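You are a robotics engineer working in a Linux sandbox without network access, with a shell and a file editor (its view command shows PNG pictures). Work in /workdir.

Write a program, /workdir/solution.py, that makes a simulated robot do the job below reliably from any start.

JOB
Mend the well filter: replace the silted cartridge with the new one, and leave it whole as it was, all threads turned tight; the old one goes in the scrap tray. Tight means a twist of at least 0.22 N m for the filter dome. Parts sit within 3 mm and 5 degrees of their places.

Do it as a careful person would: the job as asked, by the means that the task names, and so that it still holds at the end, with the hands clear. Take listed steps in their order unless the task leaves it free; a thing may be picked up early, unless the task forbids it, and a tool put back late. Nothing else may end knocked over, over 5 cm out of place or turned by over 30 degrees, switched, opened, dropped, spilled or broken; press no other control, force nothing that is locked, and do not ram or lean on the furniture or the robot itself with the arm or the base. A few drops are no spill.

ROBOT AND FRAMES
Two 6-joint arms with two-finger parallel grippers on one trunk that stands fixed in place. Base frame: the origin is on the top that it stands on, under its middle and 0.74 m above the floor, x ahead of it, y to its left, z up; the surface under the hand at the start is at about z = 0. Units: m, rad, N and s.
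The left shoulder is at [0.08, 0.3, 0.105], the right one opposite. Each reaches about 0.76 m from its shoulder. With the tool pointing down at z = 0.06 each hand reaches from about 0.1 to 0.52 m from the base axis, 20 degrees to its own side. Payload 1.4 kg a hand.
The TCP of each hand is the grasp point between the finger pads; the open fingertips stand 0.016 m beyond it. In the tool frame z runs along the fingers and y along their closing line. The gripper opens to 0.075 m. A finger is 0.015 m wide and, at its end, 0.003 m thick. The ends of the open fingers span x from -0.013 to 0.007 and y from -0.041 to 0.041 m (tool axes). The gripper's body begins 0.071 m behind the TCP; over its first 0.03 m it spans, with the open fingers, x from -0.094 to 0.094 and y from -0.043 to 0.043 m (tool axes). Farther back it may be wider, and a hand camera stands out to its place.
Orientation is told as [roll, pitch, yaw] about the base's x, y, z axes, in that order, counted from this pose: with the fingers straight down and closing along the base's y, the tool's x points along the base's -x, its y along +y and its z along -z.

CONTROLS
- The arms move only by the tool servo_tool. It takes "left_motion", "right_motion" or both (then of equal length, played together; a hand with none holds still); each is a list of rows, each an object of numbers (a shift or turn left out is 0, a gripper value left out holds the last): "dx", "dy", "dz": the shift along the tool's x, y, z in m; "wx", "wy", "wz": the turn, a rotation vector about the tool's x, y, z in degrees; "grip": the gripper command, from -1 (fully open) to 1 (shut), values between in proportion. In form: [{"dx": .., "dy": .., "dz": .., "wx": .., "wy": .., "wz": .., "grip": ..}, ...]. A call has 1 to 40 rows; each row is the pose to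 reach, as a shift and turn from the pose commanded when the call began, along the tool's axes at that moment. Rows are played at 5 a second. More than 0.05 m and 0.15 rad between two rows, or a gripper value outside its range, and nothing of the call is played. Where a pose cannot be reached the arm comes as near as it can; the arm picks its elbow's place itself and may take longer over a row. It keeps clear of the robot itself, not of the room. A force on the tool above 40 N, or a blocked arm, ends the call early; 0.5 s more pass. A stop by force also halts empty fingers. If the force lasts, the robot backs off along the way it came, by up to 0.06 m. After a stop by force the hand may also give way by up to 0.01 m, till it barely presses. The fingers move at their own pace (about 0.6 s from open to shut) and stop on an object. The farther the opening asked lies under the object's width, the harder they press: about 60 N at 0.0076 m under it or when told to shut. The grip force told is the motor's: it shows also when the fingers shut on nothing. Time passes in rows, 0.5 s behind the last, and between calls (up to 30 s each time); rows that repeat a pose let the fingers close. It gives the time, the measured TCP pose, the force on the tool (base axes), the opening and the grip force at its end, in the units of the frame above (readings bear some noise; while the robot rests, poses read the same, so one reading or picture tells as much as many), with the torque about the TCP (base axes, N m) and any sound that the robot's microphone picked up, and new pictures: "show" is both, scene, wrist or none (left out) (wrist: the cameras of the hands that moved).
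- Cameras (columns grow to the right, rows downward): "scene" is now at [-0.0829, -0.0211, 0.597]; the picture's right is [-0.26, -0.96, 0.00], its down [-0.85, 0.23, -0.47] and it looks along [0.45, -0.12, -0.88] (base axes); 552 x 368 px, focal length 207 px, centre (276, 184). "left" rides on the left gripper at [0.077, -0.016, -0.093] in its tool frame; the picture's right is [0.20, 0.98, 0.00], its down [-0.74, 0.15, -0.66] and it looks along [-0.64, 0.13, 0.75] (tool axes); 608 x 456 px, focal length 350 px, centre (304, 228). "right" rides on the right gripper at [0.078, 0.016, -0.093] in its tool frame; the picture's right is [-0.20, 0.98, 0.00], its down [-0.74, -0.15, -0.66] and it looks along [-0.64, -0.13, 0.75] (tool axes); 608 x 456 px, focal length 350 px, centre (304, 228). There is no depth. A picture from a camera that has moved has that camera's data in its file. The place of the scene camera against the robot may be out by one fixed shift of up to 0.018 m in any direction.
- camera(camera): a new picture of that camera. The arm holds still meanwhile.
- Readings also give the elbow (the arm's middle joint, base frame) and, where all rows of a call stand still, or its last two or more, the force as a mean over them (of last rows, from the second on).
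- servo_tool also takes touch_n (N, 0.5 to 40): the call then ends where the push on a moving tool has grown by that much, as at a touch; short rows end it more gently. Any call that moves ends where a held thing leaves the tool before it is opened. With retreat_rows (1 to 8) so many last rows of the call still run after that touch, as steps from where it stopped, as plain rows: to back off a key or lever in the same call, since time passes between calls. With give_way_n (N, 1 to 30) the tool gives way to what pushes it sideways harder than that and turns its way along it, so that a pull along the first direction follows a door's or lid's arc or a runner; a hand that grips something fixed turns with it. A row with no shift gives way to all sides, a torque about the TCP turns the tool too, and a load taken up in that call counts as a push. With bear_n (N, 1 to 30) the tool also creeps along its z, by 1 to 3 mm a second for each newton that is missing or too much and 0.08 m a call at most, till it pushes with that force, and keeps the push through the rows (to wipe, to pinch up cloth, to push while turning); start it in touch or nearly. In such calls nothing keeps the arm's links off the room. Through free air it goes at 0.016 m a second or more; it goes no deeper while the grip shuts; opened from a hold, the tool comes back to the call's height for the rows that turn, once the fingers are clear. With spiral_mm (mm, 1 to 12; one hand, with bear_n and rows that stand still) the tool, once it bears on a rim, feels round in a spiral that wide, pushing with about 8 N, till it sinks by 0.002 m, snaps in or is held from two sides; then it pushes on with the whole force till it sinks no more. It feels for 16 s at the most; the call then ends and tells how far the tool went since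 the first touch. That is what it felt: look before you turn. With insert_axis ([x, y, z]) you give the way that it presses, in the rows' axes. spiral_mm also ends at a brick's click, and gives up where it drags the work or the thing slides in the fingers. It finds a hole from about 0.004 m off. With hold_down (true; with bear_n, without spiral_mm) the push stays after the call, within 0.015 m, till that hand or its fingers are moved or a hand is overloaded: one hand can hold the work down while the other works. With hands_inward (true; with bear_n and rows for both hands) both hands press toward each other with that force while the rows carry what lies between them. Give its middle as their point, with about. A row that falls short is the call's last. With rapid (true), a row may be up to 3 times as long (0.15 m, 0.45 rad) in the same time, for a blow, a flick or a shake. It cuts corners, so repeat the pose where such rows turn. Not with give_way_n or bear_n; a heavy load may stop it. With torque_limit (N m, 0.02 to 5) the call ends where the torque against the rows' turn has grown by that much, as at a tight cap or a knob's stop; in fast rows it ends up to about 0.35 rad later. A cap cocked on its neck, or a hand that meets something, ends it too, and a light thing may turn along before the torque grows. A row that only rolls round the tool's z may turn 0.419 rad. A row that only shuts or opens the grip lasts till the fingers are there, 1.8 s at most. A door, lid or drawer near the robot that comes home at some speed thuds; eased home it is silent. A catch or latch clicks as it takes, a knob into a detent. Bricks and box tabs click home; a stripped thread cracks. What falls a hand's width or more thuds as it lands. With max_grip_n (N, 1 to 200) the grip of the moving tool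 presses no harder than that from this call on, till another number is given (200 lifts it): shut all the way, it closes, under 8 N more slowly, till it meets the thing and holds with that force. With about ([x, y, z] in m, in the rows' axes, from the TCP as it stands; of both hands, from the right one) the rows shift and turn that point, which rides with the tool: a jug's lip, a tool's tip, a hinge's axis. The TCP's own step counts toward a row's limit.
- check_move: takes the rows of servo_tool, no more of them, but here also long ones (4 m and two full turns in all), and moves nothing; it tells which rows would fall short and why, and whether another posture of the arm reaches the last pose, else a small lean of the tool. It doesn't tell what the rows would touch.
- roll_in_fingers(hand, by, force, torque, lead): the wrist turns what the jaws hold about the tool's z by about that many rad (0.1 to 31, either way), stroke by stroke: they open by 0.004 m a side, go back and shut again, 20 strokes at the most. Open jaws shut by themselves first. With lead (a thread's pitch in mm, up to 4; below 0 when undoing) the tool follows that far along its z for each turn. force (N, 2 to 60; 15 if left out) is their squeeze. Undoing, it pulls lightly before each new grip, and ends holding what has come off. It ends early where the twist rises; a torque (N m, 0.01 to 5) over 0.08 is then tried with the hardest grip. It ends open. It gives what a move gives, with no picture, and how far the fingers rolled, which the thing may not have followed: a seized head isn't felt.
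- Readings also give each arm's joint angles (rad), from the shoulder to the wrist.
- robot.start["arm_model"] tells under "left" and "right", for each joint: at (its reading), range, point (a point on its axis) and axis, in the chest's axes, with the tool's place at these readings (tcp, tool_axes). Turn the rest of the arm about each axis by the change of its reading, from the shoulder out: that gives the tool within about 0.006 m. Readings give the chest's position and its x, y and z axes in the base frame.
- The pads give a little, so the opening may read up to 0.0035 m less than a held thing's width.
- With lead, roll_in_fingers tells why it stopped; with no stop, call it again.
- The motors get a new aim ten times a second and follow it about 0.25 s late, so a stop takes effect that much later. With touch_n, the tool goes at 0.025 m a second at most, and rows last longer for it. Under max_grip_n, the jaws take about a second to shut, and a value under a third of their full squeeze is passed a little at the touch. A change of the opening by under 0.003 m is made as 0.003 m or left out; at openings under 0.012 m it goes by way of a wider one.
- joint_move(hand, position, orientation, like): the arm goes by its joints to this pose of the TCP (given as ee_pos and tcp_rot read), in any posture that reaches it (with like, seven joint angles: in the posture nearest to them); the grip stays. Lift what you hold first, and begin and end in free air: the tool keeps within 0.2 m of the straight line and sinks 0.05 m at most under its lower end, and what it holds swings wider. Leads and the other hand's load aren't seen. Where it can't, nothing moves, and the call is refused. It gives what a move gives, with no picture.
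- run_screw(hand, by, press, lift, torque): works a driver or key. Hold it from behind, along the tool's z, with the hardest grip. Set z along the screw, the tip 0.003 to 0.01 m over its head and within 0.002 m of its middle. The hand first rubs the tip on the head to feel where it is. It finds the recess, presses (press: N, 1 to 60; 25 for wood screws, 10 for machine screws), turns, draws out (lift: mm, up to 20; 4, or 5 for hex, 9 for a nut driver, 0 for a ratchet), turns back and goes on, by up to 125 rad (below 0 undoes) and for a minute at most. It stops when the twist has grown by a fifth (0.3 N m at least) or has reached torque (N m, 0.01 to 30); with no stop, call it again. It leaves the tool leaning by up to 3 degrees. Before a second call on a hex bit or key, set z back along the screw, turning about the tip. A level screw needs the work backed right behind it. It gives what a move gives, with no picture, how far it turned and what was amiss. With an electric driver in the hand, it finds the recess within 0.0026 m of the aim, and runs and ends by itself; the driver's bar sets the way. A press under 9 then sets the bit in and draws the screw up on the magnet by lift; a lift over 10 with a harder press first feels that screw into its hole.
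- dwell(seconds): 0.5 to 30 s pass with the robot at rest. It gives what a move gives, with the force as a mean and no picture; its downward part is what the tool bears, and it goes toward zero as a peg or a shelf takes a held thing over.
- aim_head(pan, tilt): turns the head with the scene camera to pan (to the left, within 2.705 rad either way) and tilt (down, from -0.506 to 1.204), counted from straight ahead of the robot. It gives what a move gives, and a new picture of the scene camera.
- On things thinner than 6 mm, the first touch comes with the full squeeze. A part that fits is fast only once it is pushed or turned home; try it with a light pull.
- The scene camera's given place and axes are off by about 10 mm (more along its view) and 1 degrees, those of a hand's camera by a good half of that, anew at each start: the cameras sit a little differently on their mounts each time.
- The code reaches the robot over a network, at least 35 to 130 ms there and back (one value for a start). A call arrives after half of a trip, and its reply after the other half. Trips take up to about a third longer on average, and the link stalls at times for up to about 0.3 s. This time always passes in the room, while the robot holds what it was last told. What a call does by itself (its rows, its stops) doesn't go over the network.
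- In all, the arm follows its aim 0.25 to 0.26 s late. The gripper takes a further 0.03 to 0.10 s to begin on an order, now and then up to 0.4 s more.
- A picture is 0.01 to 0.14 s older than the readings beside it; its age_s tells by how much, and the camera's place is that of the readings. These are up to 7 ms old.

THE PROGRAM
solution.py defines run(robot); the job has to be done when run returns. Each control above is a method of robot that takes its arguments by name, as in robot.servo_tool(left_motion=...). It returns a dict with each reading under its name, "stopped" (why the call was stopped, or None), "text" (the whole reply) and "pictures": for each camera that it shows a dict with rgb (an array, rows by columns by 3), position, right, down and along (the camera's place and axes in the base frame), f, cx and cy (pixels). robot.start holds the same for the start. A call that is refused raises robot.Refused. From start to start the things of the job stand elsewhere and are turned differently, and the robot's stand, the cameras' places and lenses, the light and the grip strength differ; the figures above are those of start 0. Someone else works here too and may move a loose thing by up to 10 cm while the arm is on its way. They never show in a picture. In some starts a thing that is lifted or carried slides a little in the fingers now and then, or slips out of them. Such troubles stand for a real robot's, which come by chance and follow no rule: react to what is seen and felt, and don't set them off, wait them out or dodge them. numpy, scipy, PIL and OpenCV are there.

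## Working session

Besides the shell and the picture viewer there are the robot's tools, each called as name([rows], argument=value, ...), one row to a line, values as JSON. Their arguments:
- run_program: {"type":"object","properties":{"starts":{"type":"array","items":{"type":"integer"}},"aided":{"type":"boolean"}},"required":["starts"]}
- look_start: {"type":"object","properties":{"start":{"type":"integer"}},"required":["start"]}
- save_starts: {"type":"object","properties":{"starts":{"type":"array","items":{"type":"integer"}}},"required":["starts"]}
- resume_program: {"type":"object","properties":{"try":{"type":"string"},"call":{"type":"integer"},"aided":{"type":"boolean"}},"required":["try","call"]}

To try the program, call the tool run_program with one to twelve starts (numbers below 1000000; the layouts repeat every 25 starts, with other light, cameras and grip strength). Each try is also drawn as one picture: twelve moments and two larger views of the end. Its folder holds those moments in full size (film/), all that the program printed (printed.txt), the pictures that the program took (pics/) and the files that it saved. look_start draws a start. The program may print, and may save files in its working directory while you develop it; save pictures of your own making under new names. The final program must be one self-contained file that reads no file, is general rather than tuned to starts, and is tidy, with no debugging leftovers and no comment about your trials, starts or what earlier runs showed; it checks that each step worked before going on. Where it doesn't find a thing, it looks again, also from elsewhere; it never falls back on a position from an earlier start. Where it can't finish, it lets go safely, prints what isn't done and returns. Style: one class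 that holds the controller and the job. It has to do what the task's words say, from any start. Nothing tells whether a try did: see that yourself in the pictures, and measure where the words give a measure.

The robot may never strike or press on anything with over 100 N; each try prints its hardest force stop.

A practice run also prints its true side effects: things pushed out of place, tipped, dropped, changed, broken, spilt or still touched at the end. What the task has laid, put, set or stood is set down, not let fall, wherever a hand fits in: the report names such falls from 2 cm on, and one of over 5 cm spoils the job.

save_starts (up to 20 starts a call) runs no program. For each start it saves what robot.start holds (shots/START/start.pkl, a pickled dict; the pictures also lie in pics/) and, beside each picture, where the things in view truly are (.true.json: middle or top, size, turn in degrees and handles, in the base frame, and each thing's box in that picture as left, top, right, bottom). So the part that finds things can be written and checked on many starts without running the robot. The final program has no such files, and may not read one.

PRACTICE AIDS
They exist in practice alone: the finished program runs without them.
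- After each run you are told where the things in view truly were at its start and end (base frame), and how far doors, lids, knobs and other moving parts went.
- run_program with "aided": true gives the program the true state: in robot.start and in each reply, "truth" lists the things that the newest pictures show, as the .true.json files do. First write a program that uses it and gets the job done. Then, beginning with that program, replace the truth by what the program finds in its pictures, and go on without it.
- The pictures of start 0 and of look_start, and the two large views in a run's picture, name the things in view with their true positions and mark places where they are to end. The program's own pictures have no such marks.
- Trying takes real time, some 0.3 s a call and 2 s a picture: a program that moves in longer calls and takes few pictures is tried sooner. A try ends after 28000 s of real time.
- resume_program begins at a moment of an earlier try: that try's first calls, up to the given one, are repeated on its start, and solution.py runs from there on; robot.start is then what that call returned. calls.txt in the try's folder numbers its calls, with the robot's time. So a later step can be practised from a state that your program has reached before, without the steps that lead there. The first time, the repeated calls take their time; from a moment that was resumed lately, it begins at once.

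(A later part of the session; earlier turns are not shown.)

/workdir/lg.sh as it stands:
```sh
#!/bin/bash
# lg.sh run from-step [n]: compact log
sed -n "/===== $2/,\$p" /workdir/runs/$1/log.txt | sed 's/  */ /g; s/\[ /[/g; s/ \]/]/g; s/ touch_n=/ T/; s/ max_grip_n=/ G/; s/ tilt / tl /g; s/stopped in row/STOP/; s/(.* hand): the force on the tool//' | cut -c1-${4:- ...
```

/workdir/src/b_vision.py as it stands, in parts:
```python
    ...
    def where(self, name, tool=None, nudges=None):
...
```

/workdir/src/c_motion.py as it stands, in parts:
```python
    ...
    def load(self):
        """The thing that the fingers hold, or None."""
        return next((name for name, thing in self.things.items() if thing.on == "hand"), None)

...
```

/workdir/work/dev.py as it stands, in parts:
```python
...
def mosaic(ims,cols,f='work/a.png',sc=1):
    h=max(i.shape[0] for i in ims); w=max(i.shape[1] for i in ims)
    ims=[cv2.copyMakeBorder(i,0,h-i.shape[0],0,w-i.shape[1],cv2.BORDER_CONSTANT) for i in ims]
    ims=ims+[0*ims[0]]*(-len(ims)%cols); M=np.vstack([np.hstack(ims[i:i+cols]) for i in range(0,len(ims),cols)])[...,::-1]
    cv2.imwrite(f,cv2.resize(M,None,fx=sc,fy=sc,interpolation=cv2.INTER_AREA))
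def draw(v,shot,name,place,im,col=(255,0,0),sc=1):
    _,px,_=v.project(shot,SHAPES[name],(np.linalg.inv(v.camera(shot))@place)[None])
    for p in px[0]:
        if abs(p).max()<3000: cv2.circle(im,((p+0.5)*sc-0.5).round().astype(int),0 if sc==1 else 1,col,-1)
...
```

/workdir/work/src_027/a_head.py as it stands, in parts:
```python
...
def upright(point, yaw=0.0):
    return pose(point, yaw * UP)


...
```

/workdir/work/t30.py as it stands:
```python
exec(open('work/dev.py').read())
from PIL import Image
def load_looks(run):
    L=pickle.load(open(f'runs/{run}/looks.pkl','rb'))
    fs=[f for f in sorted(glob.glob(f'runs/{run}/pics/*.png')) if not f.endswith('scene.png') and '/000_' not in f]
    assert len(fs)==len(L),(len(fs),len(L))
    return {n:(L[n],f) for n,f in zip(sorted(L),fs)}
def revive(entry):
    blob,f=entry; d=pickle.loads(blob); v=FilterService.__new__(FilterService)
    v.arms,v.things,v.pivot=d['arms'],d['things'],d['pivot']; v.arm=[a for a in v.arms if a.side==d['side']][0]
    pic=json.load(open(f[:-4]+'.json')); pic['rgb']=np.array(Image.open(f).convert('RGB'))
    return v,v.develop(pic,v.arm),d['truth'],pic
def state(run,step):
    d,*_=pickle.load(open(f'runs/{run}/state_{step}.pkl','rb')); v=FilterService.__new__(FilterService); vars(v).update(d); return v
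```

run_program(starts=[90,97,96,77,79,88,89,91,82,78,99,85], aided=true)

```text
start 90: the program ran to its end; ended at 628 s after 350 calls; force stops 0; side effects: none; picture: runs/028_start90/film.png
truly, at the start (base frame, m): new cartridge middle [0.319, 0.386, 0.035], turned 40.0 degrees; wire screen middle [0.389, 0.318, 0.071], turned -135.0 degrees; sealing bung middle [0.389, 0.318, 0.106], turned -135.0 degrees; filter dome middle [0.389, 0.318, 0.102], turned -135.0 degrees; silted cartridge middle [0.389, 0.318, 0.063], turned -135.0 degrees; scrap top [0.214, 0.1, 0.004], turned 126.0 degrees; scrap tray middle [0.214, 0.1, 0.018], turned 126.0 degrees; leaflet middle [0.569, 0.02, 0.133], turned -148.0 degrees; seal grease box middle [0.159, -0.499, 0.028], turned -120.0 degrees
truly, at the end (base frame, m): new cartridge middle [0.39, 0.318, 0.063], turned 55.0 degrees; wire screen middle [0.39, 0.319, 0.07], turned -134.0 degrees; filter dome middle [0.389, 0.318, 0.102], turned 45.0 degrees; silted cartridge middle [0.203, 0.097, 0.039], turned 168.0 degrees; leaflet middle [0.569, 0.02, 0.133], turned -148.0 degrees; scrap tray middle [0.214, 0.1, 0.018], turned 126.0 degrees
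calls 350 real 1551

start 97: the program ran to its end; ended at 646 s after 357 calls; force stops 0; side effects: none; picture: runs/028_start97/film.png
truly, at the start (base frame, m): new cartridge middle [0.324, 0.051, 0.035], turned 137.0 degrees; wire screen middle [0.2, 0.15, 0.071], turned -90.0 degrees; filter dome middle [0.2, 0.15, 0.102], turned -90.0 degrees; scrap top [0.22, -0.24, 0.004], turned -90.0 degrees; leaflet middle [0.517, 0.148, 0.133], turned -79.0 degrees; scrap tray middle [0.22, -0.24, 0.018], turned -90.0 degrees; seal grease box middle [0.615, -0.59, 0.028], turned -75.0 degrees
truly, at the end (base frame, m): wire screen middle [0.2, 0.151, 0.07], turned -122.0 degrees; filter dome middle [0.2, 0.15, 0.102], turned -91.0 degrees; silted cartridge middle [0.25, -0.228, 0.039], turned -93.0 degrees; scrap top [0.22, -0.24, 0.004], turned -90.0 degrees; scrap tray middle [0.22, -0.24, 0.018], turned -90.0 degrees; leaflet middle [0.517, 0.148, 0.133], turned -79.0 degrees; seal grease box middle [0.615, -0.59, 0.028], turned -75.0 degrees
calls 357 real 1553

start 96: the program ran to its end; ended at 639 s after 356 calls; force stops 0; side effects: none; picture: runs/028_start96/film.png
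truly, at the start (base frame, m): new cartridge middle [0.124, -0.012, 0.035], turned 46.0 degrees; wire screen middle [0.25, 0.1, 0.071], turned -90.0 degrees; filter dome middle [0.25, 0.1, 0.102], turned -90.0 degrees; scrap top [0.27, -0.29, 0.004], turned -90.0 degrees; scrap tray middle [0.27, -0.29, 0.018], turned -90.0 degrees; leaflet middle [0.536, 0.077, 0.133], turned -85.0 degrees; seal grease box middle [0.665, -0.64, 0.028], turned -75.0 degrees
truly, at the end (base frame, m): wire screen middle [0.251, 0.1, 0.07], turned -111.0 degrees; filter dome middle [0.25, 0.1, 0.102], turned -90.0 degrees; silted cartridge middle [0.271, -0.29, 0.039], turned -99.0 degrees; scrap top [0.27, -0.29, 0.004], turned -90.0 degrees; scrap tray middle [0.27, -0.29, 0.018], turned -90.0 degrees; leaflet middle [0.536, 0.077, 0.133], turned -85.0 degrees
calls 356 real 1489

start 77: the program ran to its end; ended at 632 s after 337 calls; force stops 0; side effects: none; picture: runs/028_start77/film.png
truly, at the start (base frame, m): new cartridge middle [0.355, -0.348, 0.035], turned 86.0 degrees; wire screen middle [0.212, -0.212, 0.071], turned -45.0 degrees; filter dome middle [0.212, -0.212, 0.102], turned -45.0 degrees; scrap top [0.502, -0.474, 0.004], turned -45.0 degrees; leaflet middle [0.464, -0.139, 0.133], turned -39.0 degrees; scrap tray middle [0.502, -0.474, 0.018], turned -45.0 degrees
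truly, at the end (base frame, m): wire screen middle [0.212, -0.211, 0.071], turned -43.0 degrees; filter dome middle [0.212, -0.212, 0.102], turned 33.0 degrees; silted cartridge middle [0.473, -0.474, 0.039], turned -157.0 degrees; scrap top [0.502, -0.474, 0.004], turned -45.0 degrees; leaflet middle [0.464, -0.139, 0.133], turned -39.0 degrees; scrap tray middle [0.502, -0.474, 0.018], turned -45.0 degrees
calls 337 real 1686

start 79: the program ran to its end; ended at 606 s after 327 calls; force stops 0; side effects: none; picture: runs/028_start79/film.png
truly, at the start (base frame, m): new cartridge middle [0.334, 0.124, 0.035], turned 77.0 degrees; wire screen middle [0.212, 0.212, 0.071], turned 45.0 degrees; filter dome middle [0.212, 0.212, 0.102], turned 45.0 degrees; scrap top [0.474, 0.502, 0.004], turned 45.0 degrees; scrap tray middle [0.474, 0.502, 0.018], turned 45.0 degrees
truly, at the end (base frame, m): wire screen middle [0.214, 0.212, 0.07], turned 66.0 degrees; filter dome middle [0.212, 0.212, 0.102], turned 138.0 degrees; silted cartridge middle [0.433, 0.49, 0.039], turned 63.0 degrees; scrap tray middle [0.474, 0.502, 0.018], turned 45.0 degrees; leaflet middle [-0.015, 0.505, 0.133], turned 48.0 degrees
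calls 327 real 1571

start 88: the program ran to its end; ended at 642 s after 362 calls; force stops 0; side effects: none; picture: runs/028_start88/film.png
truly, at the start (base frame, m): new cartridge middle [0.438, -0.327, 0.035], turned 163.0 degrees; wire screen middle [0.283, -0.212, 0.071], turned -45.0 degrees; filter dome middle [0.283, -0.212, 0.102], turned -41.0 degrees; leaflet middle [0.475, -0.101, 0.133], turned -50.0 degrees; scrap tray middle [0.573, -0.474, 0.018], turned -45.0 degrees
truly, at the end (base frame, m): new cartridge middle [0.438, -0.327, 0.035], turned 163.0 degrees; wire screen middle [0.154, 0.055, 0.031], turned 5.0 degrees; sealing bung middle [0.153, 0.055, 0.066], turned 5.0 degrees; filter dome middle [0.313, -0.436, 0.049], turned -28.0 degrees; silted cartridge middle [0.521, -0.443, 0.028], turned -105.0 degrees; leaflet middle [0.475, -0.101, 0.133], turned -50.0 degrees; scrap tray middle [0.556, -0.461, 0.018], turned -46.0 degrees
Trying again, because the old cartridge isn't where it was set down.
Trying again, because the old cartridge couldn't be grasped.
Trying again, because the old cartridge couldn't be grasped.
Trying again, because the old cartridge couldn't be grasped.
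Stopped, because the old cartridge couldn't be grasped. Not done: scrap the old cartridge, fit the new cartridge, refit the screen, refit the dome, tighten the dome
calls 362 real 1510

start 89: the program ran to its end; ended at 752 s after 425 calls; force stops 0; side effects: none; picture: runs/028_start89/film.png
truly, at the start (base frame, m): new cartridge middle [0.239, -0.369, 0.035], turned 46.0 degrees; wire screen middle [0.247, -0.177, 0.071], turned -45.0 degrees; filter dome middle [0.247, -0.177, 0.102], turned -45.0 degrees; scrap top [0.537, -0.438, 0.004], turned -45.0 degrees; scrap tray middle [0.537, -0.438, 0.018], turned -45.0 degrees; leaflet middle [0.584, -0.111, 0.133], turned -37.0 degrees
truly, at the end (base frame, m): wire screen middle [0.248, -0.176, 0.071], turned -33.0 degrees; filter dome middle [0.247, -0.177, 0.102], turned -48.0 degrees; silted cartridge middle [0.491, -0.415, 0.039], turned -92.0 degrees; leaflet middle [0.584, -0.111, 0.133], turned -37.0 degrees; scrap tray middle [0.537, -0.438, 0.018], turned -45.0 degrees
Trying again, because the old cartridge doesn't go into the tray.
Trying again, because the old cartridge doesn't go into the tray.
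calls 425 real 1908

start 91: the program ran to its end; ended at 730 s after 354 calls; force stops 0; side effects: none; picture: runs/028_start91/film.png
truly, at the start (base frame, m): new cartridge middle [0.224, -0.141, 0.035], turned 113.0 degrees; wire screen middle [0.25, 0.1, 0.071], turned -90.0 degrees; filter dome middle [0.25, 0.1, 0.102], turned -90.0 degrees; silted cartridge middle [0.25, 0.1, 0.063], turned -90.0 degrees; scrap top [0.27, -0.29, 0.004], turned -90.0 degrees; scrap tray middle [0.27, -0.29, 0.018], turned -90.0 degrees; leaflet middle [0.598, 0.035, 0.133], turned -99.0 degrees; seal grease box middle [0.665, -0.64, 0.028], turned -75.0 degrees
truly, at the end (base frame, m): wire screen middle [0.252, 0.099, 0.07], turned -91.0 degrees; filter dome middle [0.25, 0.1, 0.102], turned -91.0 degrees; silted cartridge middle [0.282, -0.277, 0.039], turned -50.0 degrees; scrap top [0.27, -0.29, 0.004], turned -90.0 degrees; scrap tray middle [0.27, -0.29, 0.018], turned -90.0 degrees; leaflet middle [0.598, 0.035, 0.133], turned -99.0 degrees
Trying again, because there is no clear way for the arm.
Trying again, because there is no clear way for the arm.
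calls 354 real 1690

start 82: the program ran to its end; ended at 593 s after 328 calls; force stops 0; side effects: none; picture: runs/028_start82/film.png
truly, at the start (base frame, m): new cartridge middle [0.256, -0.377, 0.035], turned 35.0 degrees; wire screen middle [0.247, -0.177, 0.071], turned -45.0 degrees; filter dome middle [0.247, -0.177, 0.102], turned -45.0 degrees; scrap tray middle [0.537, -0.438, 0.018], turned -45.0 degrees; leaflet middle [0.612, -0.146, 0.133], turned -45.0 degrees
truly, at the end (base frame, m): wire screen middle [0.247, -0.177, 0.07], turned -45.0 degrees; filter dome middle [0.247, -0.177, 0.102], turned -46.0 degrees; silted cartridge middle [0.493, -0.426, 0.039], turned -90.0 degrees; leaflet middle [0.612, -0.146, 0.133], turned -45.0 degrees; scrap tray middle [0.537, -0.438, 0.018], turned -45.0 degrees
calls 328 real 1623

start 78: the program ran to its end; ended at 473 s after 270 calls; force stops 0; side effects: none; picture: runs/028_start78/film.png
truly, at the start (base frame, m): wire screen middle [0.212, -0.212, 0.071], turned -45.0 degrees; filter dome middle [0.212, -0.212, 0.102], turned -45.0 degrees; scrap top [0.502, -0.474, 0.004], turned -45.0 degrees; leaflet middle [0.582, -0.171, 0.133], turned -57.0 degrees; scrap tray middle [0.502, -0.474, 0.018], turned -45.0 degrees
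truly, at the end (base frame, m): wire screen middle [0.212, -0.213, 0.071], turned -21.0 degrees; filter dome middle [0.212, -0.212, 0.111], turned -44.0 degrees; silted cartridge middle [0.458, -0.46, 0.039], turned -61.0 degrees; leaflet middle [0.582, -0.171, 0.133], turned -57.0 degrees
Trying again, because a pose is out of the arm's reach.
Trying again, because no hand can take the dome where it has to go.
Trying again, because no hand can take the dome where it has to go.
Stopped, because a pose is out of the arm's reach. Not done: refit the dome, tighten the dome
calls 270 real 1360

start 99: the program ran to its end; ended at 650 s after 350 calls; force stops 0; side effects: none; picture: runs/028_start99/film.png
truly, at the start (base frame, m): new cartridge middle [0.103, 0.058, 0.035], turned -110.0 degrees; wire screen middle [0.25, 0.1, 0.071], turned -90.0 degrees; filter dome middle [0.25, 0.1, 0.102], turned -90.0 degrees; scrap top [0.27, -0.29, 0.004], turned -90.0 degrees; scrap tray middle [0.27, -0.29, 0.018], turned -90.0 degrees; leaflet middle [0.57, 0.083, 0.133], turned -103.0 degrees; seal grease box middle [0.665, -0.64, 0.028], turned -75.0 degrees
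truly, at the end (base frame, m): wire screen middle [0.25, 0.099, 0.071], turned -92.0 degrees; filter dome middle [0.25, 0.1, 0.102], turned -90.0 degrees; silted cartridge middle [0.258, -0.27, 0.039], turned -98.0 degrees; scrap top [0.27, -0.29, 0.004], turned -90.0 degrees; scrap tray middle [0.27, -0.29, 0.018], turned -90.0 degrees; leaflet middle [0.57, 0.083, 0.133], turned -103.0 degrees
calls 350 real 1571

start 85: the program ran to its end; ended at 623 s after 343 calls; force stops 0; side effects: none; picture: runs/028_start85/film.png
truly, at the start (base frame, m): new cartridge middle [0.386, -0.152, 0.035], turned -138.0 degrees; wire screen middle [0.283, -0.212, 0.071], turned -45.0 degrees; filter dome middle [0.283, -0.212, 0.102], turned -44.0 degrees; scrap top [0.429, -0.431, 0.004], turned -54.0 degrees; scrap tray middle [0.429, -0.431, 0.018], turned -54.0 degrees; leaflet middle [0.555, -0.002, 0.133], turned -45.0 degrees; sink clip box middle [0.053, 0.605, 0.028], turned -21.0 degrees
truly, at the end (base frame, m): wire screen middle [0.284, -0.212, 0.071], turned -44.0 degrees; filter dome middle [0.283, -0.212, 0.102], turned -44.0 degrees; silted cartridge middle [0.45, -0.459, 0.039], turned -94.0 degrees; scrap top [0.429, -0.431, 0.004], turned -54.0 degrees; scrap tray middle [0.429, -0.431, 0.018], turned -54.0 degrees; leaflet middle [0.555, -0.002, 0.133], turned -45.0 degrees
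calls 343 real 1642
```

```bash
cd /workdir; ./lg.sh 028_start88 scrap_the_old_cartridge 90 190
```

```text
145 ===== scrap_the_old_cartridge
145 TAKE old cartridge @[497.4 -419. 4.] [904s]
145 plan -> (right 0.279 0.452)
146 t=276 r n=17 [-31. -14.4 144.8] yaw 26 tl 15.6 F [3 3 2] Mz -0.06 w 0.0748 
147 fit True {'filter': 0.93, 'old ca': 0.84} tool [-0.3 0.1 0.] moved [-0.2 -0.3 -0.2] err[-0. -0.2 -0.2] tl 0.3/0
148 t=277 r n=2 [-0.7 -1.7 126.1] yaw 26 tl 15.8 F [-3 -1 -3] Mz 0.04 w 0.0748 
148 GRASP old cartridge @[274. -196.4 85.8] [917s]
149 t=279 r n=5 T10 [0.8 0.2 111.5] yaw 26 tl 16.2 F [3 0 2] Mz 0.05 w 0.0748 
150 t=281 r n=5 T10 [0.3 -0.1 100.2] yaw 26 tl 16.1 F [0 0 2] Mz 0.03 w 0.0748 
151 t=282 r n=5 T10 [-0.3 0.3 85.2] yaw 26 tl 16.1 F [0 -1 3] Mz -0.01 w 0.0748 
152 t=283 r n=1 [-0.2 -0.9 85.3] yaw 26 tl 16.0 F [0 0 -4] Mz -0.07 w 0.0748 
153 t=285 r n=4 G45 [-0.7 -1. 85.5] yaw 27 tl 15.8 F [5 2 2] Mz -0.06 w 0.0463 
154 t=287 r n=4 [-0.3 -0.8 94.8] yaw 27 tl 15.8 F [1 0 -4] Mz -0.04 w 0.0463 <old err[0.4 0.9 0.1] tl 0.3/0>
155 t=288 r n=4 [0.2 -0.6 105.] yaw 27 tl 15.9 F [0 0 -4] Mz -0.01 w 0.0463 <old err[-0.2 0.2 0.3] tl 0.1/0>
156 t=290 r n=4 [-1.8 -0.6 114.] yaw 27 tl 15.6 F [-1 0 -5] Mz 0.03 w 0.0463 <old err[-0.3 1.1 -0.7] tl 0.5/0>
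157 t=291 r n=4 [-1.5 -1.5 124.1] yaw 27 tl 15.8 F [1 0 -4] Mz 0.02 w 0.0463 <old err[0.1 0.3 0.4] tl 0.3/0>
158 t=293 r n=4 [-0.7 -1.8 134.4] yaw 27 tl 16.1 F [-3 -1 -5] Mz -0.04 w 0.0463 <old err[0. -0.1 -0.4] tl 0.1/0>
158 SCRAP old cartridge @[497.4 -419. 4.] [947s]
158 BRING old cartridge @[497.4 -419. 4.] [947s]
159 inhand old cartridge 0.38 slid [-0.6 -0.6 0.1] 0.0 was err[0. -0.1 -0.4] tl 0.1/0 now err[0.8 -0.4 -0.3] tl 0.1/0
160 t=298 r n=18 [218.1 -225.7 99.8] yaw -16 tl 15.5 F [9 -3 3] Mz 0.05 w 0.0463 <old err[-1.6 -0.1 -0.8] tl 0.6/1>
161 inhand old cartridge 0.38 slid [0.4 -0. -0.4] -0.5 was err[-1.6 -0.1 -0.8] tl 0.6/1 now err[-1.8 -0. -0.6] tl 0.2/1
161 bring -> (-0.266 shot)
161 over_tray -> False
161 fit True {'filter': 0.0, 'tray': 0.64} tool [-0. -0.2 2.2] moved [5.6 0.3 -0.] err[-18.6 16.1 -0.5] tl 0.0/0 dyaw -0 true 0
161 BRING old cartridge @[501.5 -422.3 4.] [967s]
162 inhand old cartridge 0.39 slid [0. -0. 0.1] -0.0 was err[-1.8 -0.2 1.7] tl 0.3/1 now err[-1.7 -0.2 1.6] tl 0.3/1
163 t=301 r n=7 [227.1 -224.7 107.7] yaw -15 tl 16.1 F [-2 0 2] Mz -0.03 w 0.0463 <old err[-1.6 -0.2 1.3] tl 0.6/1>
164 inhand old cartridge 0.4 slid [-0.1 0. 0.1] 0.1 was err[-1.6 -0.2 1.3] tl 0.6/1 now err[-1.5 -0.2 1.3] tl 0.5/1
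164 bring -> (-0.270 shot)
164 over_tray -> True
164 LOWER old cartridge @[501.5 -422.3 4.] -0.270 [982s]
165 t=303 r n=3 [226.4 -224.9 98.] yaw -16 tl 15.5 F [4 -2 2] Mz 0.08 w 0.0463 <old err[-1.4 -1.3 1.6] tl 0.2/1>
166 t=304 r n=2 [226.5 -225.5 97.5] yaw -15 tl 15.6 F [2 0 -1] Mz 0.03 w 0.0463 <old err[-1.3 -1. 2.] tl 0.1/1>
167 t=305 r n=2 [227.4 -226. 98.6] yaw -16 tl 15.8 F [-4 2 -4] Mz 0.09 w 0.0463 <old err[-1.3 -1.5 1.1] tl 0.1/1>
168 t=306 r n=2 [226.2 -225.3 98.9] yaw -16 tl 15.7 F [11 -3 1] Mz 0.09 w 0.0463 <old err[-1.6 -1.8 2.4] tl 0.0/1>
169 t=308 r n=4 T10 [225.9 -225.7 92.6] yaw -16 tl 15.8 F [9 -3 7] Mz 0.07 w 0.0462 <old err[-0.9 -1.2 1.2] tl 0.2/3>
170 t=310 r n=5 T10 [231.8 -227. 86.9] yaw -16 tl 17.9 F [6 -3 13] Mz 0.05 w 0.0461 <old err[1.8 -1.7 -1.5] tl 2.3/11>
171 t=311 r n=6 T10 [230.2 -226.2 64.2] yaw -16 tl 15.5 F [0 0 1] Mz -0.03 w 0.0461 <old err[7.3 -2.5 -4.3] tl 0.2/32>
172 t=313 r n=2 T10 [227.5 -225.8 65.9] yaw -16 tl 15.1 F [-11 3 -4] Mz -0.03 w 0.0459 <old err[7.5 -3.2 -4.6] tl 0.5/32> STOP 2  changed by as much as was asked; the commanded pose now l
173 t=314 r n=3 bear_n=8 [225.6 -225.7 62.4] yaw -15 tl 14.4 F [5 -1 12] Mz -0.05 w 0.0459 <old err[7.3 -3. -5.1] tl 1.3/32>
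173 bear -> 0.004
173 LET_GO old cartridge @[501.5 -422.3 4.] tray [1007s]
174 t=315 r n=2 [224.9 -225.6 58.3] yaw -15 tl 13.9 F [-1 1 2] Mz -0.02 w 0.0749 
175 t=317 r n=5 [224.5 -225.6 68.2] yaw -15 tl 14.0 F [-5 2 -3] Mz -0.01 w 0.0749 
176 t=319 r n=6 [225.1 -225.5 87.3] yaw -15 tl 14.0 F [-11 3 -3] Mz -0.03 w 0.0749 
177 t=320 r n=4 [224.1 -225.8 98.8] yaw -15 tl 14.0 F [-11 2 -3] Mz -0.04 w 0.0749 
178 t=321 r n=2 [194.9 -218.9 115.7] yaw -15 tl 13.3 F [8 -2 3] Mz -0.1 w 0.0749 
179 fit False {'filter': 0.0, 'old ca': 0.36} tool [0. 0. 0.] moved [0. 0. 0.] err[-12.4 3. 11.] tl 0.0/90
180 t=324 r n=9 [196.5 -235. 128.1] yaw 14 tl 13.7 F [1 0 2] Mz -0.07 w 0.0749 
181 fit False {'filter': 0.0, 'old ca': 0.19} tool [0. 0. 0.] moved [0. 0. 0.] err[-12.4 3. 11.] tl 0.0/90
182 t=328 r n=14 [202.2 -205.1 123.7] yaw -44 tl 13.2 F [9 -2 4] Mz 0.06 w 0.0749 
183 fit False {'filter': 0.0, 'old ca': 0.05} tool [0. 0. 0.] moved [0. 0. 0.] err[-12.4 3. 11.] tl 0.0/90
183 FREE_HAND [1028s]
184 t=329 r n=2 [202.4 -205.1 123.7] yaw -44 tl 13.3 F [8 -4 3] Mz 0.09 w 0.0749 
185 t=330 r n=2 [203.9 -205.5 153.4] yaw -44 tl 15.3 F [0 -1 -2] Mz 0.02 w 0.0749 
185 TAKE old cartridge @[501.5 -422.3 4.] [1030s]
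185 plan -> (right 0.279 -0.270)
186 t=334 r n=10 [196.8 -216.1 122.] yaw -15 tl 15.4 F [10 -3 3] Mz -0.07 w 0.0749 
187 fit False {'filter': 0.0, 'old ca': 0.37} tool [0. 0. 0.] moved [0. 0. 0.] err[-12.4 3. 11.] tl 0.0/90
188 t=336 r n=9 [195.3 -232.4 134.3] yaw 13 tl 15.8 F [-4 2 -1] Mz -0.09 w 0.0749 
189 fit False {'filter': 0.0, 'old ca': 0.35} tool [0. 0. 0.] moved [0. 0. 0.] err[-12.4 3. 11.] tl 0.0/90
190 t=340 r n=14 [206.5 -203.1 133.4] yaw -44 tl 15.4 F [-8 1 -2] Mz 0.07 w 0.0749 
191 fit False {'filter': 0.0, 'old ca': 0.05} tool [0. 0. 0.] moved [0. 0. 0.] err[-12.4 3. 11.] tl 0.0/90
191 FIND old cartridge [1048s]
192 search old cartridge scene 0.42 [233. -233.7 0.] 0
192 plan -> (right 0.279 -0.283)
193 t=346 r n=9 [202.6 -224.2 113.9] yaw -16 tl 15.2 F [0 0 -2] Mz -0.07 w 0.0749 
194 search old cartridge hand 0.45 [227. -230.7 0.] 0
194 fit False {'filter': 0.0, 'old ca': 0.33} tool [0. 0. 0.] moved [0. 0. 0.] err[-12.9 -1.8 7.] tl 0.0/90
195 t=349 r n=9 [201.9 -240.8 127.] yaw 13 tl 15.3 F [-11 3 -4] Mz -0.1 w 0.0749 
196 search old cartridge hand 0.3 [330. -133.8 0.] 0
196 fit False {'filter': 0.0, 'old ca': 0.29} tool [0. 0. 0.] moved [0. 0. 0.] err[90.1 95.2 7.] tl 0.0/90
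197 t=352 r n=14 [211.4 -210.4 123.8] yaw -45 tl 15.3 F [2 -1 3] Mz 0.08 w 0.0749 
198 search old cartridge hand 0.3 [376. -261.8 0.] 0
198 fit False {'filter': 0.0, 'old ca': 0.32} tool [0. 0. 0.] moved [0. 0. 0.] err[136.1 -32.8 7.] tl 0.0/90
198 FIND old cartridge [1068s]
199 search old cartridge scene 0.4 [230. -231.7 0.] 0
199 plan -> (right 0.279 -0.281)
200 t=358 r n=9 [201. -223.8 115.2] yaw -16 tl 15.4 F [11 -3 4] Mz -0.07 w 0.0749 
201 search old cartridge hand 0.46 [229. -230.7 0.] 0
201 fit False {'filter': 0.0, 'old ca': 0.35} tool [0. 0. 0.] moved [0. 0. 0.] err[-10.9 -1.8 7.] tl 0.0/90
202 t=361 r n=9 [199. -238.1 124.5] yaw 13 tl 15.3 F [10 -3 3] Mz -0.07 w 0.0749 
203 search old cartridge hand 0.31 [228. -224.7 0.] 0
203 fit False {'filter': 0.0, 'old ca': 0.34} tool [0. 0. 0.] moved [0. 0. 0.] err[-11.9 4.2 7.] tl 0.0/90
204 t=365 r n=14 [210.8 -210.8 129.2] yaw -45 tl 16.0 F [-10 2 -4] Mz 0.05 w 0.0749 
205 search old cartridge hand 0.3 [199. -198.8 0.] 0
205 FIND old cartridge [1086s]
206 search old cartridge scene 0.45 [231. -235.8 0.] 0
206 plan -> (right 0.279 -0.288)
```

View /workdir/runs/028_start88/film.png

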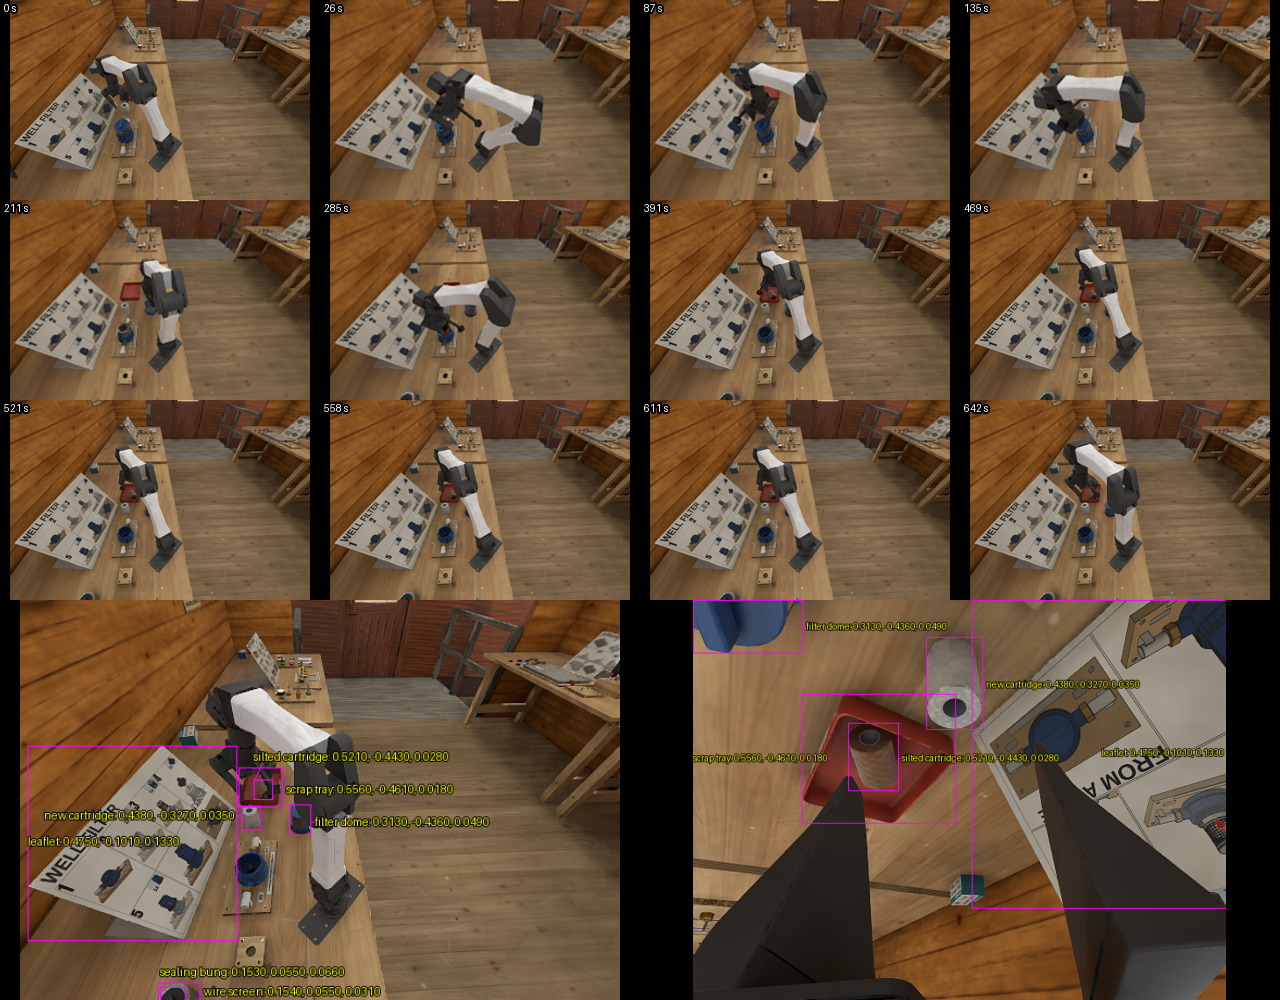

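```bash
cd /workdir; grep -h "search tray\|'tray'" runs/028_*/log.txt | sed 's/  */ /g' | cut -c1-170 | head -70; cat > work/t49.py <<'EOF'
exec(open('work/t30.py').read())
ims=[]
for a in sys.argv[1:]:
    run,n=a.split(':'); L=load_looks(run); v,shot,tr,pic=revive(L[int(n)]); im=pic['rgb'].copy()
    draw(v,shot,'tray',v.where('tray'),im,(0,255,0))
    if tr['tray'] is not None: draw(v,shot,'tray',upright(tr['tray'][0]*[1,1,0],tr['tray'][2]),im,(0,255,255))
    ims.append(im)
mosaic(ims,2)
EOF
python work/t49.py 028_start88:161 028_start88:164 028_start88:179 028_start88:183; python - <<'EOF'
import json,glob
for s in range(25):
    T={t['name']:t for f in glob.glob(f'/workdir/shots/{s}/pics/*.true.json') for t in json.load(open(f))['things']}
    print(s,T.get('scrap tray',{}).get('size'),end='; ')
EOF
```

```text
21 search tray scene 0.0 [81. 23.5 0. ] 85
23 search tray hand 0.63 [ 281.8 -273.5 0. ] 134
83 search tray scene 0.1 [ 268. -207.5 0. ] 47
113 search tray scene 0.43 [ 298.2 -284.5 0. ] 138
21 search tray scene 0.0 [ 201. -174. 0.] 44
23 search tray hand 0.59 [ 294.5 -259.2 0. ] 138
83 search tray scene 0.27 [ 245. -209.8 0. ] 134
114 search tray scene 0.0 [ 297.2 -344.5 0. ] 162
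17 search tray scene 0.13 [246.5 289.2 0. ] 51
19 search tray hand 0.59 [268.5 297.5 0. ] 44
79 search tray scene 0.21 [213.5 248. 0. ] 41
110 search tray scene 0.42 [265.8 297.5 0. ] 44
21 search tray scene 0.21 [ 278.5 -209.3 0. ] 48
23 search tray hand 0.47 [ 289.5 -267. 0. ] 135
85 search tray scene 0.29 [ 245.5 -212. 0. ] 139
114 search tray scene 0.1 [ 306. -297.2 0. ] 152
21 search tray scene 0.27 [ 199.5 -257.3 0. ] 40
23 search tray hand 0.6 [ 144.5 -224.2 0. ] 126
85 search tray scene 0.45 [ 166.5 -251.8 0. ] 128
116 search tray scene 0.0 [ -6.7 -271. 0. ] 119
21 search tray scene 0.08 [ 259.7 -186. 0. ] 57
23 search tray hand 0.47 [ 290. -263. 0.] 135
84 search tray scene 0.09 [ 268. -219. 0.] 144
116 search tray scene 0.43 [ 268. -243.8 0. ] 131
161 fit True {'filter': 0.0, 'tray': 0.64} tool [-0. -0.2 2.2] moved [ 5.6 0.3 -0. ] err[-18.6 16.1 -0.5] tilt 0.0/0 dyaw -0 true 0
21 search tray scene 0.12 [ 277.2 -211.5 0. ] 47
23 search tray hand 0.54 [ 285.5 -266.5 0. ] 135
87 search tray scene 0.31 [ 258. -228. 0.] 142
119 search tray scene 0.0 [ 84.8 -401.2 0. ] -9
163 fit True {'filter': 0.0, 'tray': 0.5} tool [ 0. -0.5 3.7] moved [-3.6 -2.4 -0. ] err[-32.2 34.3 -0.5] tilt 0.0/0 dyaw 0 true 0
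166 fit True {'filter': 0.0, 'tray': 0.57} tool [ 0. 0. -0.1] moved [-4.5 1.3 0. ] err[-36.7 35.6 -0.5] tilt 0.0/0 dyaw 0 true 0
169 fit True {'filter': 0.0, 'tray': 0.63} tool [-0. -0.1 0.2] moved [-2.9 4.7 -0. ] err[-39.5 40.4 -0.5] tilt 0.0/0 dyaw 0 true 0
172 fit True {'filter': 0.0, 'tray': 0.53} tool [-0. 0.1 -0. ] moved [ 6.9 -5.8 0. ] err[-32.6 34.5 -0.5] tilt 0.0/0 dyaw 0 true 0
173 search tray scene 0.46 [ 262.3 -230.2 0. ] 139
204 fit True {'filter': 0.0, 'tray': 0.52} tool [0.1 0.1 0.5] moved [-2.3 -8.4 -0. ] err[-26.6 26.1 -0.5] tilt 0.0/0 dyaw 0 true 0
207 fit True {'filter': 0.0, 'tray': 0.5} tool [-0. -0. 0.5] moved [ 2.7 -4.2 -0. ] err[-23.9 21.9 -0.5] tilt 0.0/0 dyaw 0 true 0
210 fit True {'filter': 0.0, 'tray': 0.52} tool [-0. -0. -0.] moved [4.3 0.1 0. ] err[-19.6 22. -0.5] tilt 0.0/0 dyaw 0 true 0
213 fit False {'filter': 0.0, 'tray': 0.48} tool [0. 0. 0.] moved [0. 0. 0.] err[-19.6 22. -0.5] tilt 0.0/0 dyaw 0 true 0
215 search tray scene 0.2 [ 260.8 -236.3 0. ] 135
217 search tray hand 0.31 [ 288.2 -261. 0. ] 135
218 search tray scene 0.18 [ 236. -244.5 0. ] 61
21 search tray scene 0.48 [-184.5 -220. 0. ] 126
92 search tray scene 0.48 [-187.2 -220. 0. ] 126
127 search tray scene 0.48 [-187.2 -220. 0. ] 126
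15 search tray scene 0.35 [ 2.3 -378. 0. ] 88
76 search tray scene 0.38 [ 27. -386.2 0. ] 88
107 search tray scene 0.35 [ 2.3 -378. 0. ] 88
21 search tray scene 0.47 [ 26.2 -391.2 0. ] 91
77 search tray scene 0.47 [ 26.2 -391.2 0. ] 91
108 search tray scene 0.47 [ 26.2 -391.2 0. ] 91
21 search tray scene 0.53 [ 24.3 -392.8 0. ] 89
83 search tray scene 0.53 [ 24.3 -392.8 0. ] 89
114 search tray scene 0.53 [ 24.3 -392.8 0. ] 89
21 search tray scene 0.36 [ 11.7 -373.5 0. ] 91
82 search tray scene 0.36 [ 11.7 -373.5 0. ] 91
112 search tray scene 0.36 [ 11.7 -373.5 0. ] 91
0 [0.19, 0.14, 0.035]; 1 [0.19, 0.14, 0.035]; 2 [0.19, 0.14, 0.035]; 3 [0.19, 0.14, 0.035]; 4 [0.19, 0.14, 0.035]; 5 [0.19, 0.14, 0.035]; 6 [0.19, 0.14, 0.035]; 7 [0.19, 0.14, 0.035]; 8 [0.19, 0.14, 0.035]; 9 [0.19, 0.14, 0.035]; 10 [0.19, 0.14, 0.035]; 11 [0.19, 0.14, 0.035]; 12 [0.19, 0.14, 0.035]; 13 [0.19, 0.14, 0.035]; 14 [0.19, 0.14, 0.035]; 15 [0.19, 0.14, 0.035]; 16 [0.19, 0.14, 0.035]; 17 [0.19, 0.14, 0.035]; 18 [0.19, 0.14, 0.035]; 19 [0.19, 0.14, 0.035]; 20 [0.19, 0.14, 0.035]; 21 [0.19, 0.14, 0.035]; 22 [0.19, 0.14, 0.035]; 23 [0.19, 0.14, 0.035]; 24 [0.19, 0.14, 0.035]; 
```

View /workdir/work/a.png

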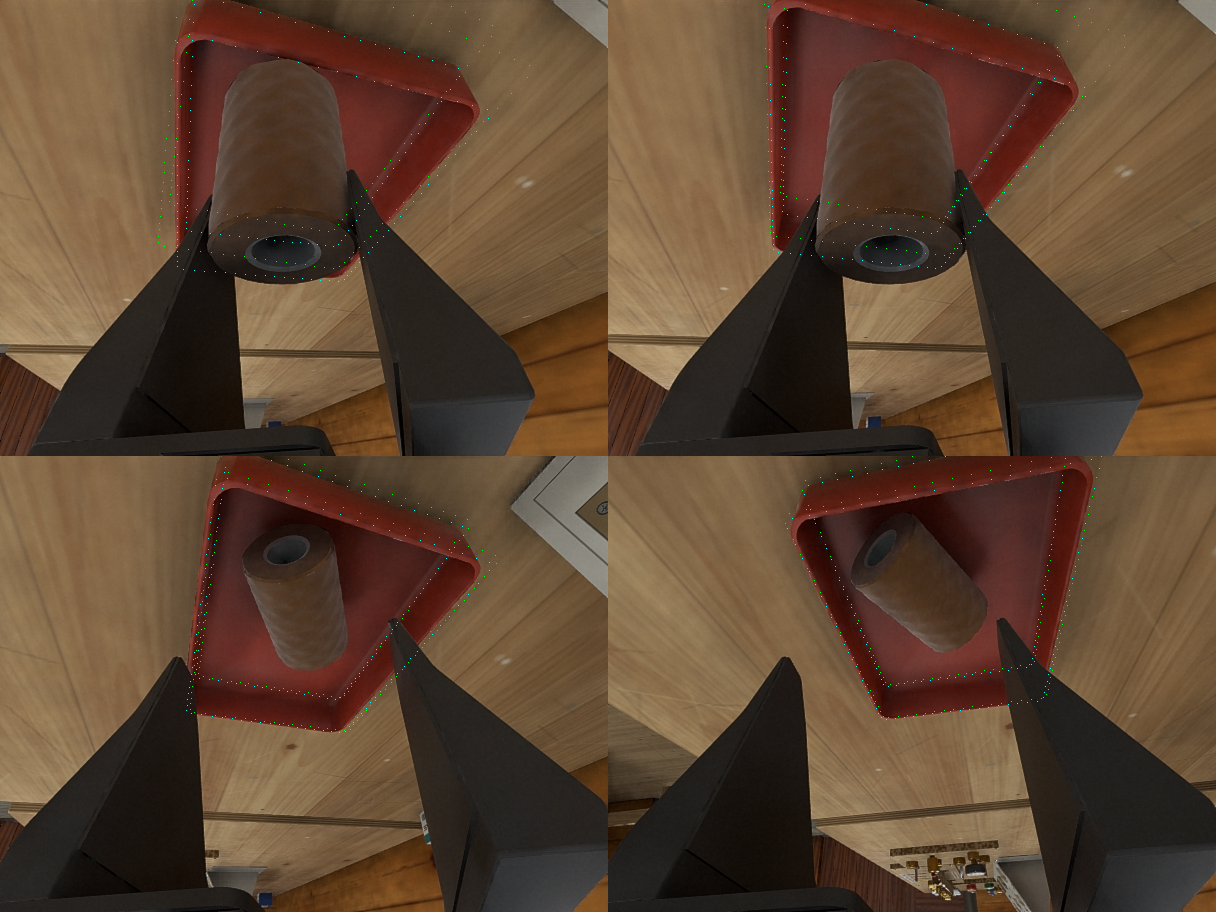

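```bash
cd /workdir; ./lg.sh 028_start78 refit_the_dome 100 190 | grep -v " r n=[1-7] " | head -60; echo; ./lg.sh 028_start91 refit_the_screen 400 170 | grep -v " [rl] n=[1-7] " | head -50
```

```text
234 ===== refit_the_dome
234 TAKE dome @[233.8 -219.2 62.] [1269s]
234 plan -> (right 0.384 1.239)
235 t=424 r n=21 [-89.2 179. 131.6] yaw 71 tl 20.3 F [2 5 2] Mz -0.06 w 0.0749 
236 search dome hand 0.68 [-74.7 205.2 0.] 71
236 fit True {'filter': 0.0, 'dome': 0.85} tool [-0.2 -0.1 -0.2] moved [2. 3.1 0.] err[-2.9 1.3 -0.5] tl 0.0/0 dyaw 1 true 115
236 fit True {'filter': 0.0, 'dome': 0.85} tool [-0. -0. 0.] moved [-0.1 0.1 -0.] err[-2.9 1.3 -0.5] tl 0.1/0 dyaw 1 true 115
237 GRASP dome @[161. -10.9 97.] [1281s]
244 INSERT dome @[233.8 -219.2 62.] [1295s]
244 BRING dome @[233.8 -219.2 62.] [1295s]
245 inhand dome 0.27 slid [-0.6 0.5 0.1] 0.9 was err[-2.1 1.2 -0.2] tl 0.2/0 dyaw 0 true 115 now err[-2.6 1.2 -0.] tl 1.1/0 dyaw 0 true 115
246 t=441 r n=20 [-1.4 -2.6 237.3] yaw 26 tl 24.9 F [0 1 3] Mz -0.03 w 0.0125 <dome err[-0.1 -0.1 -0.2] tl 3.1/4 dyaw -0 true 70>
247 inhand dome 0.25 slid [-0. 0. -0.3] 0.0 was err[-0.1 -0.1 -0.2] tl 3.1/4 dyaw -0 true 70 now err[-0.2 -0.1 -0.] tl 3.1/4 dyaw -0 true 70
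247 bring -> (0.435 shot)
247 LOWER dome @[233.8 -219.2 62.] 0.435 [1309s]
257 bear -> 0.002
257 POINT_DOME [1332s]
260 t=461 r n=14 [-0.2 -0.4 162.3] yaw -42 tl 24.4 F [7 2 3] Mz 0.1 w 0.0125 <dome err[1.1 -0.5 4.] tl 1.6/0 dyaw -0 true 2>
261 bear -> 0.000
261 LET_GO dome @[233.8 -219.2 62.] filter [1346s]
264 FREE_HAND [1351s]
266 TAKE dome @[233.8 -219.2 62.] [1354s]
266 FREE_HAND [1354s]
268 TAKE dome @[233.8 -219.2 62.] [1356s]
268 FREE_HAND [1356s]
269 FREE_HAND [1357s]
270 travel -> False
270 travel -> False
270 travel -> False

212 ===== refit_the_screen
212 TAKE screen @[240. 89.2 40.] [1218s]
212 plan -> (left 0.436 0.417)
212 travel -> False
212 travel -> False
212 FREE_HAND [1230s]
214 TAKE screen @[240. 89.2 40.] [1241s]
214 plan -> (left 0.436 0.417)
215 t=448 r n=33 [103.5 -387. 207.7] yaw -1 tl 16.0 F [6 1 4] Mz -0.01 w 0.0748 
215 travel -> False
215 travel -> False
215 FREE_HAND [1263s]
217 TAKE screen @[240. 89.2 40.] [1267s]
217 plan -> (left 0.436 0.417)
218 t=464 l n=24 [33. 304.9 108.9] yaw 24 tl 24.6 F [4 3 2] Mz -0.08 w 0.0749 
219 search screen hand 0.89 [65.8 318.4 0.] 0
219 fit True {'filter': 0.0, 'screen': 0.68, 'bung': 0.9} tool [0.3 0. -0.1] moved [-1.3 -0.1 -0.] err[-3.8 1.2 -0.5] tl 0.0/0
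220 GRASP screen @[304.5 407.5 50.] [1282s]
228 INSERT screen @[240. 89.2 40.] [1299s]
228 BRING screen @[240. 89.2 40.] [1299s]
229 inhand screen 0.22 slid [-0. -1.6 -0.] 0.9 was err[-3.7 2.5 -0.1] tl 0.1/0 now err[-3.4 1. -0.1] tl 1.0/0
230 t=483 l n=25 [-0.8 4.3 160.6] yaw -20 tl 26.3 F [2 -2 3] Mz -0.12 w 0.0546 <scre err[-0.6 -0.3 -1.5] tl 0.3/1>
231 inhand screen 0.22 slid [0.6 0.5 -0.9] -1.4 was err[-0.6 -0.3 -1.5] tl 0.3/1 now err[-0.8 0.4 -0.9] tl 1.6/1
231 bring -> (-0.340 shot)
231 LOWER screen @[240. 89.2 40.] -0.340 [1323s]
240 bear -> 0.000
240 LET_GO screen @[240. 89.2 40.] filter [1362s]
246 fit True {'filter': 0.83, 'screen': 0.75, 'bung': 0.9} tool [0.3 -0.7 0.] moved [-0.4 -1. 0.2] err[-1.3 0.1 -0.3] tl 0.3/0
246 ===== refit_the_dome
246 TAKE dome @[240. 89.2 62.] [1372s]
246 plan -> (left 0.436 -1.646)
247 t=509 l n=14 [-136.8 40.6 140.2] yaw -94 tl 24.0 F [1 -1 4] Mz 0.04 w 0.0746 
248 search dome hand 0.63 [-141.1 6.6 0.] -94
248 fit True {'filter': 0.94, 'dome': 0.79} tool [1.1 1.2 -0.2] moved [2.1 -2.2 0.] err[-0. -0.5 -0.5] tl 0.0/0 dyaw -1 true -3
248 fit True {'filter': 0.94, 'dome': 0.79} tool [-0.1 0.1 0.] moved [-0.1 0.2 -0.] err[-0.1 -0.4 -0.5] tl 0.1/0 dyaw -1 true -3
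249 GRASP dome @[101. 93.7 97.] [1381s]
251 t=514 l n=8 T10 [-139.1 4.3 97.7] yaw -95 tl 25.1 F [2 -1 2] Mz 0.0 w 0.0746 
256 INSERT dome @[240. 89.2 62.] [1397s]
256 BRING dome @[240. 89.2 62.] [1397s]
257 inhand dome 0.2 slid [-0.5 1.6 -1.] 0.5 was err[-1.6 -0.4 -0.5] tl 0.2/0 dyaw -1 true -4 now err[-0.1 -0.2 0.6] tl 0.7/0 dyaw -1 true -4
258 t=525 l n=15 [-1.5 1.1 228.4] yaw -79 tl 25.2 F [4 -2 3] Mz 0.06 w 0.0124 <dome err[-2.2 -0.1 0.5] tl 0.6/0 dyaw -0 true 12>
259 inhand dome 0.25 slid [0. 0.1 0.6] 0.0 was err[-2.2 -0.1 0.5] tl 0.6/0 dyaw -0 true 12 now err[-2. -0.3 -0.] tl 0.6/0 dyaw -0 true 12
259 bring -> (-1.388 shot)
259 LOWER dome @[240. 89.2 62.] -1.388 [1410s]
270 bear -> 0.001
270 POINT_DOME [1431s]
274 bear -> 0.006
274 LET_GO dome @[240. 89.2 62.] filter [1439s]
280 fit True {'filter': 0.48, 'dome': 0.72} tool [0.6 -0. -0.1] moved [-0.5 -0. -0.1] err[-0.4 0.1 -0.6] tl 0.2/0 dyaw -2 true 2
280 fit True {'filter': 0.48, 'dome': 0.8} tool [0.1 0. -0.1] moved [0.1 0.1 0.] err[-0.3 0.2 -0.6] tl 0.1/0 dyaw 0 true 2
```

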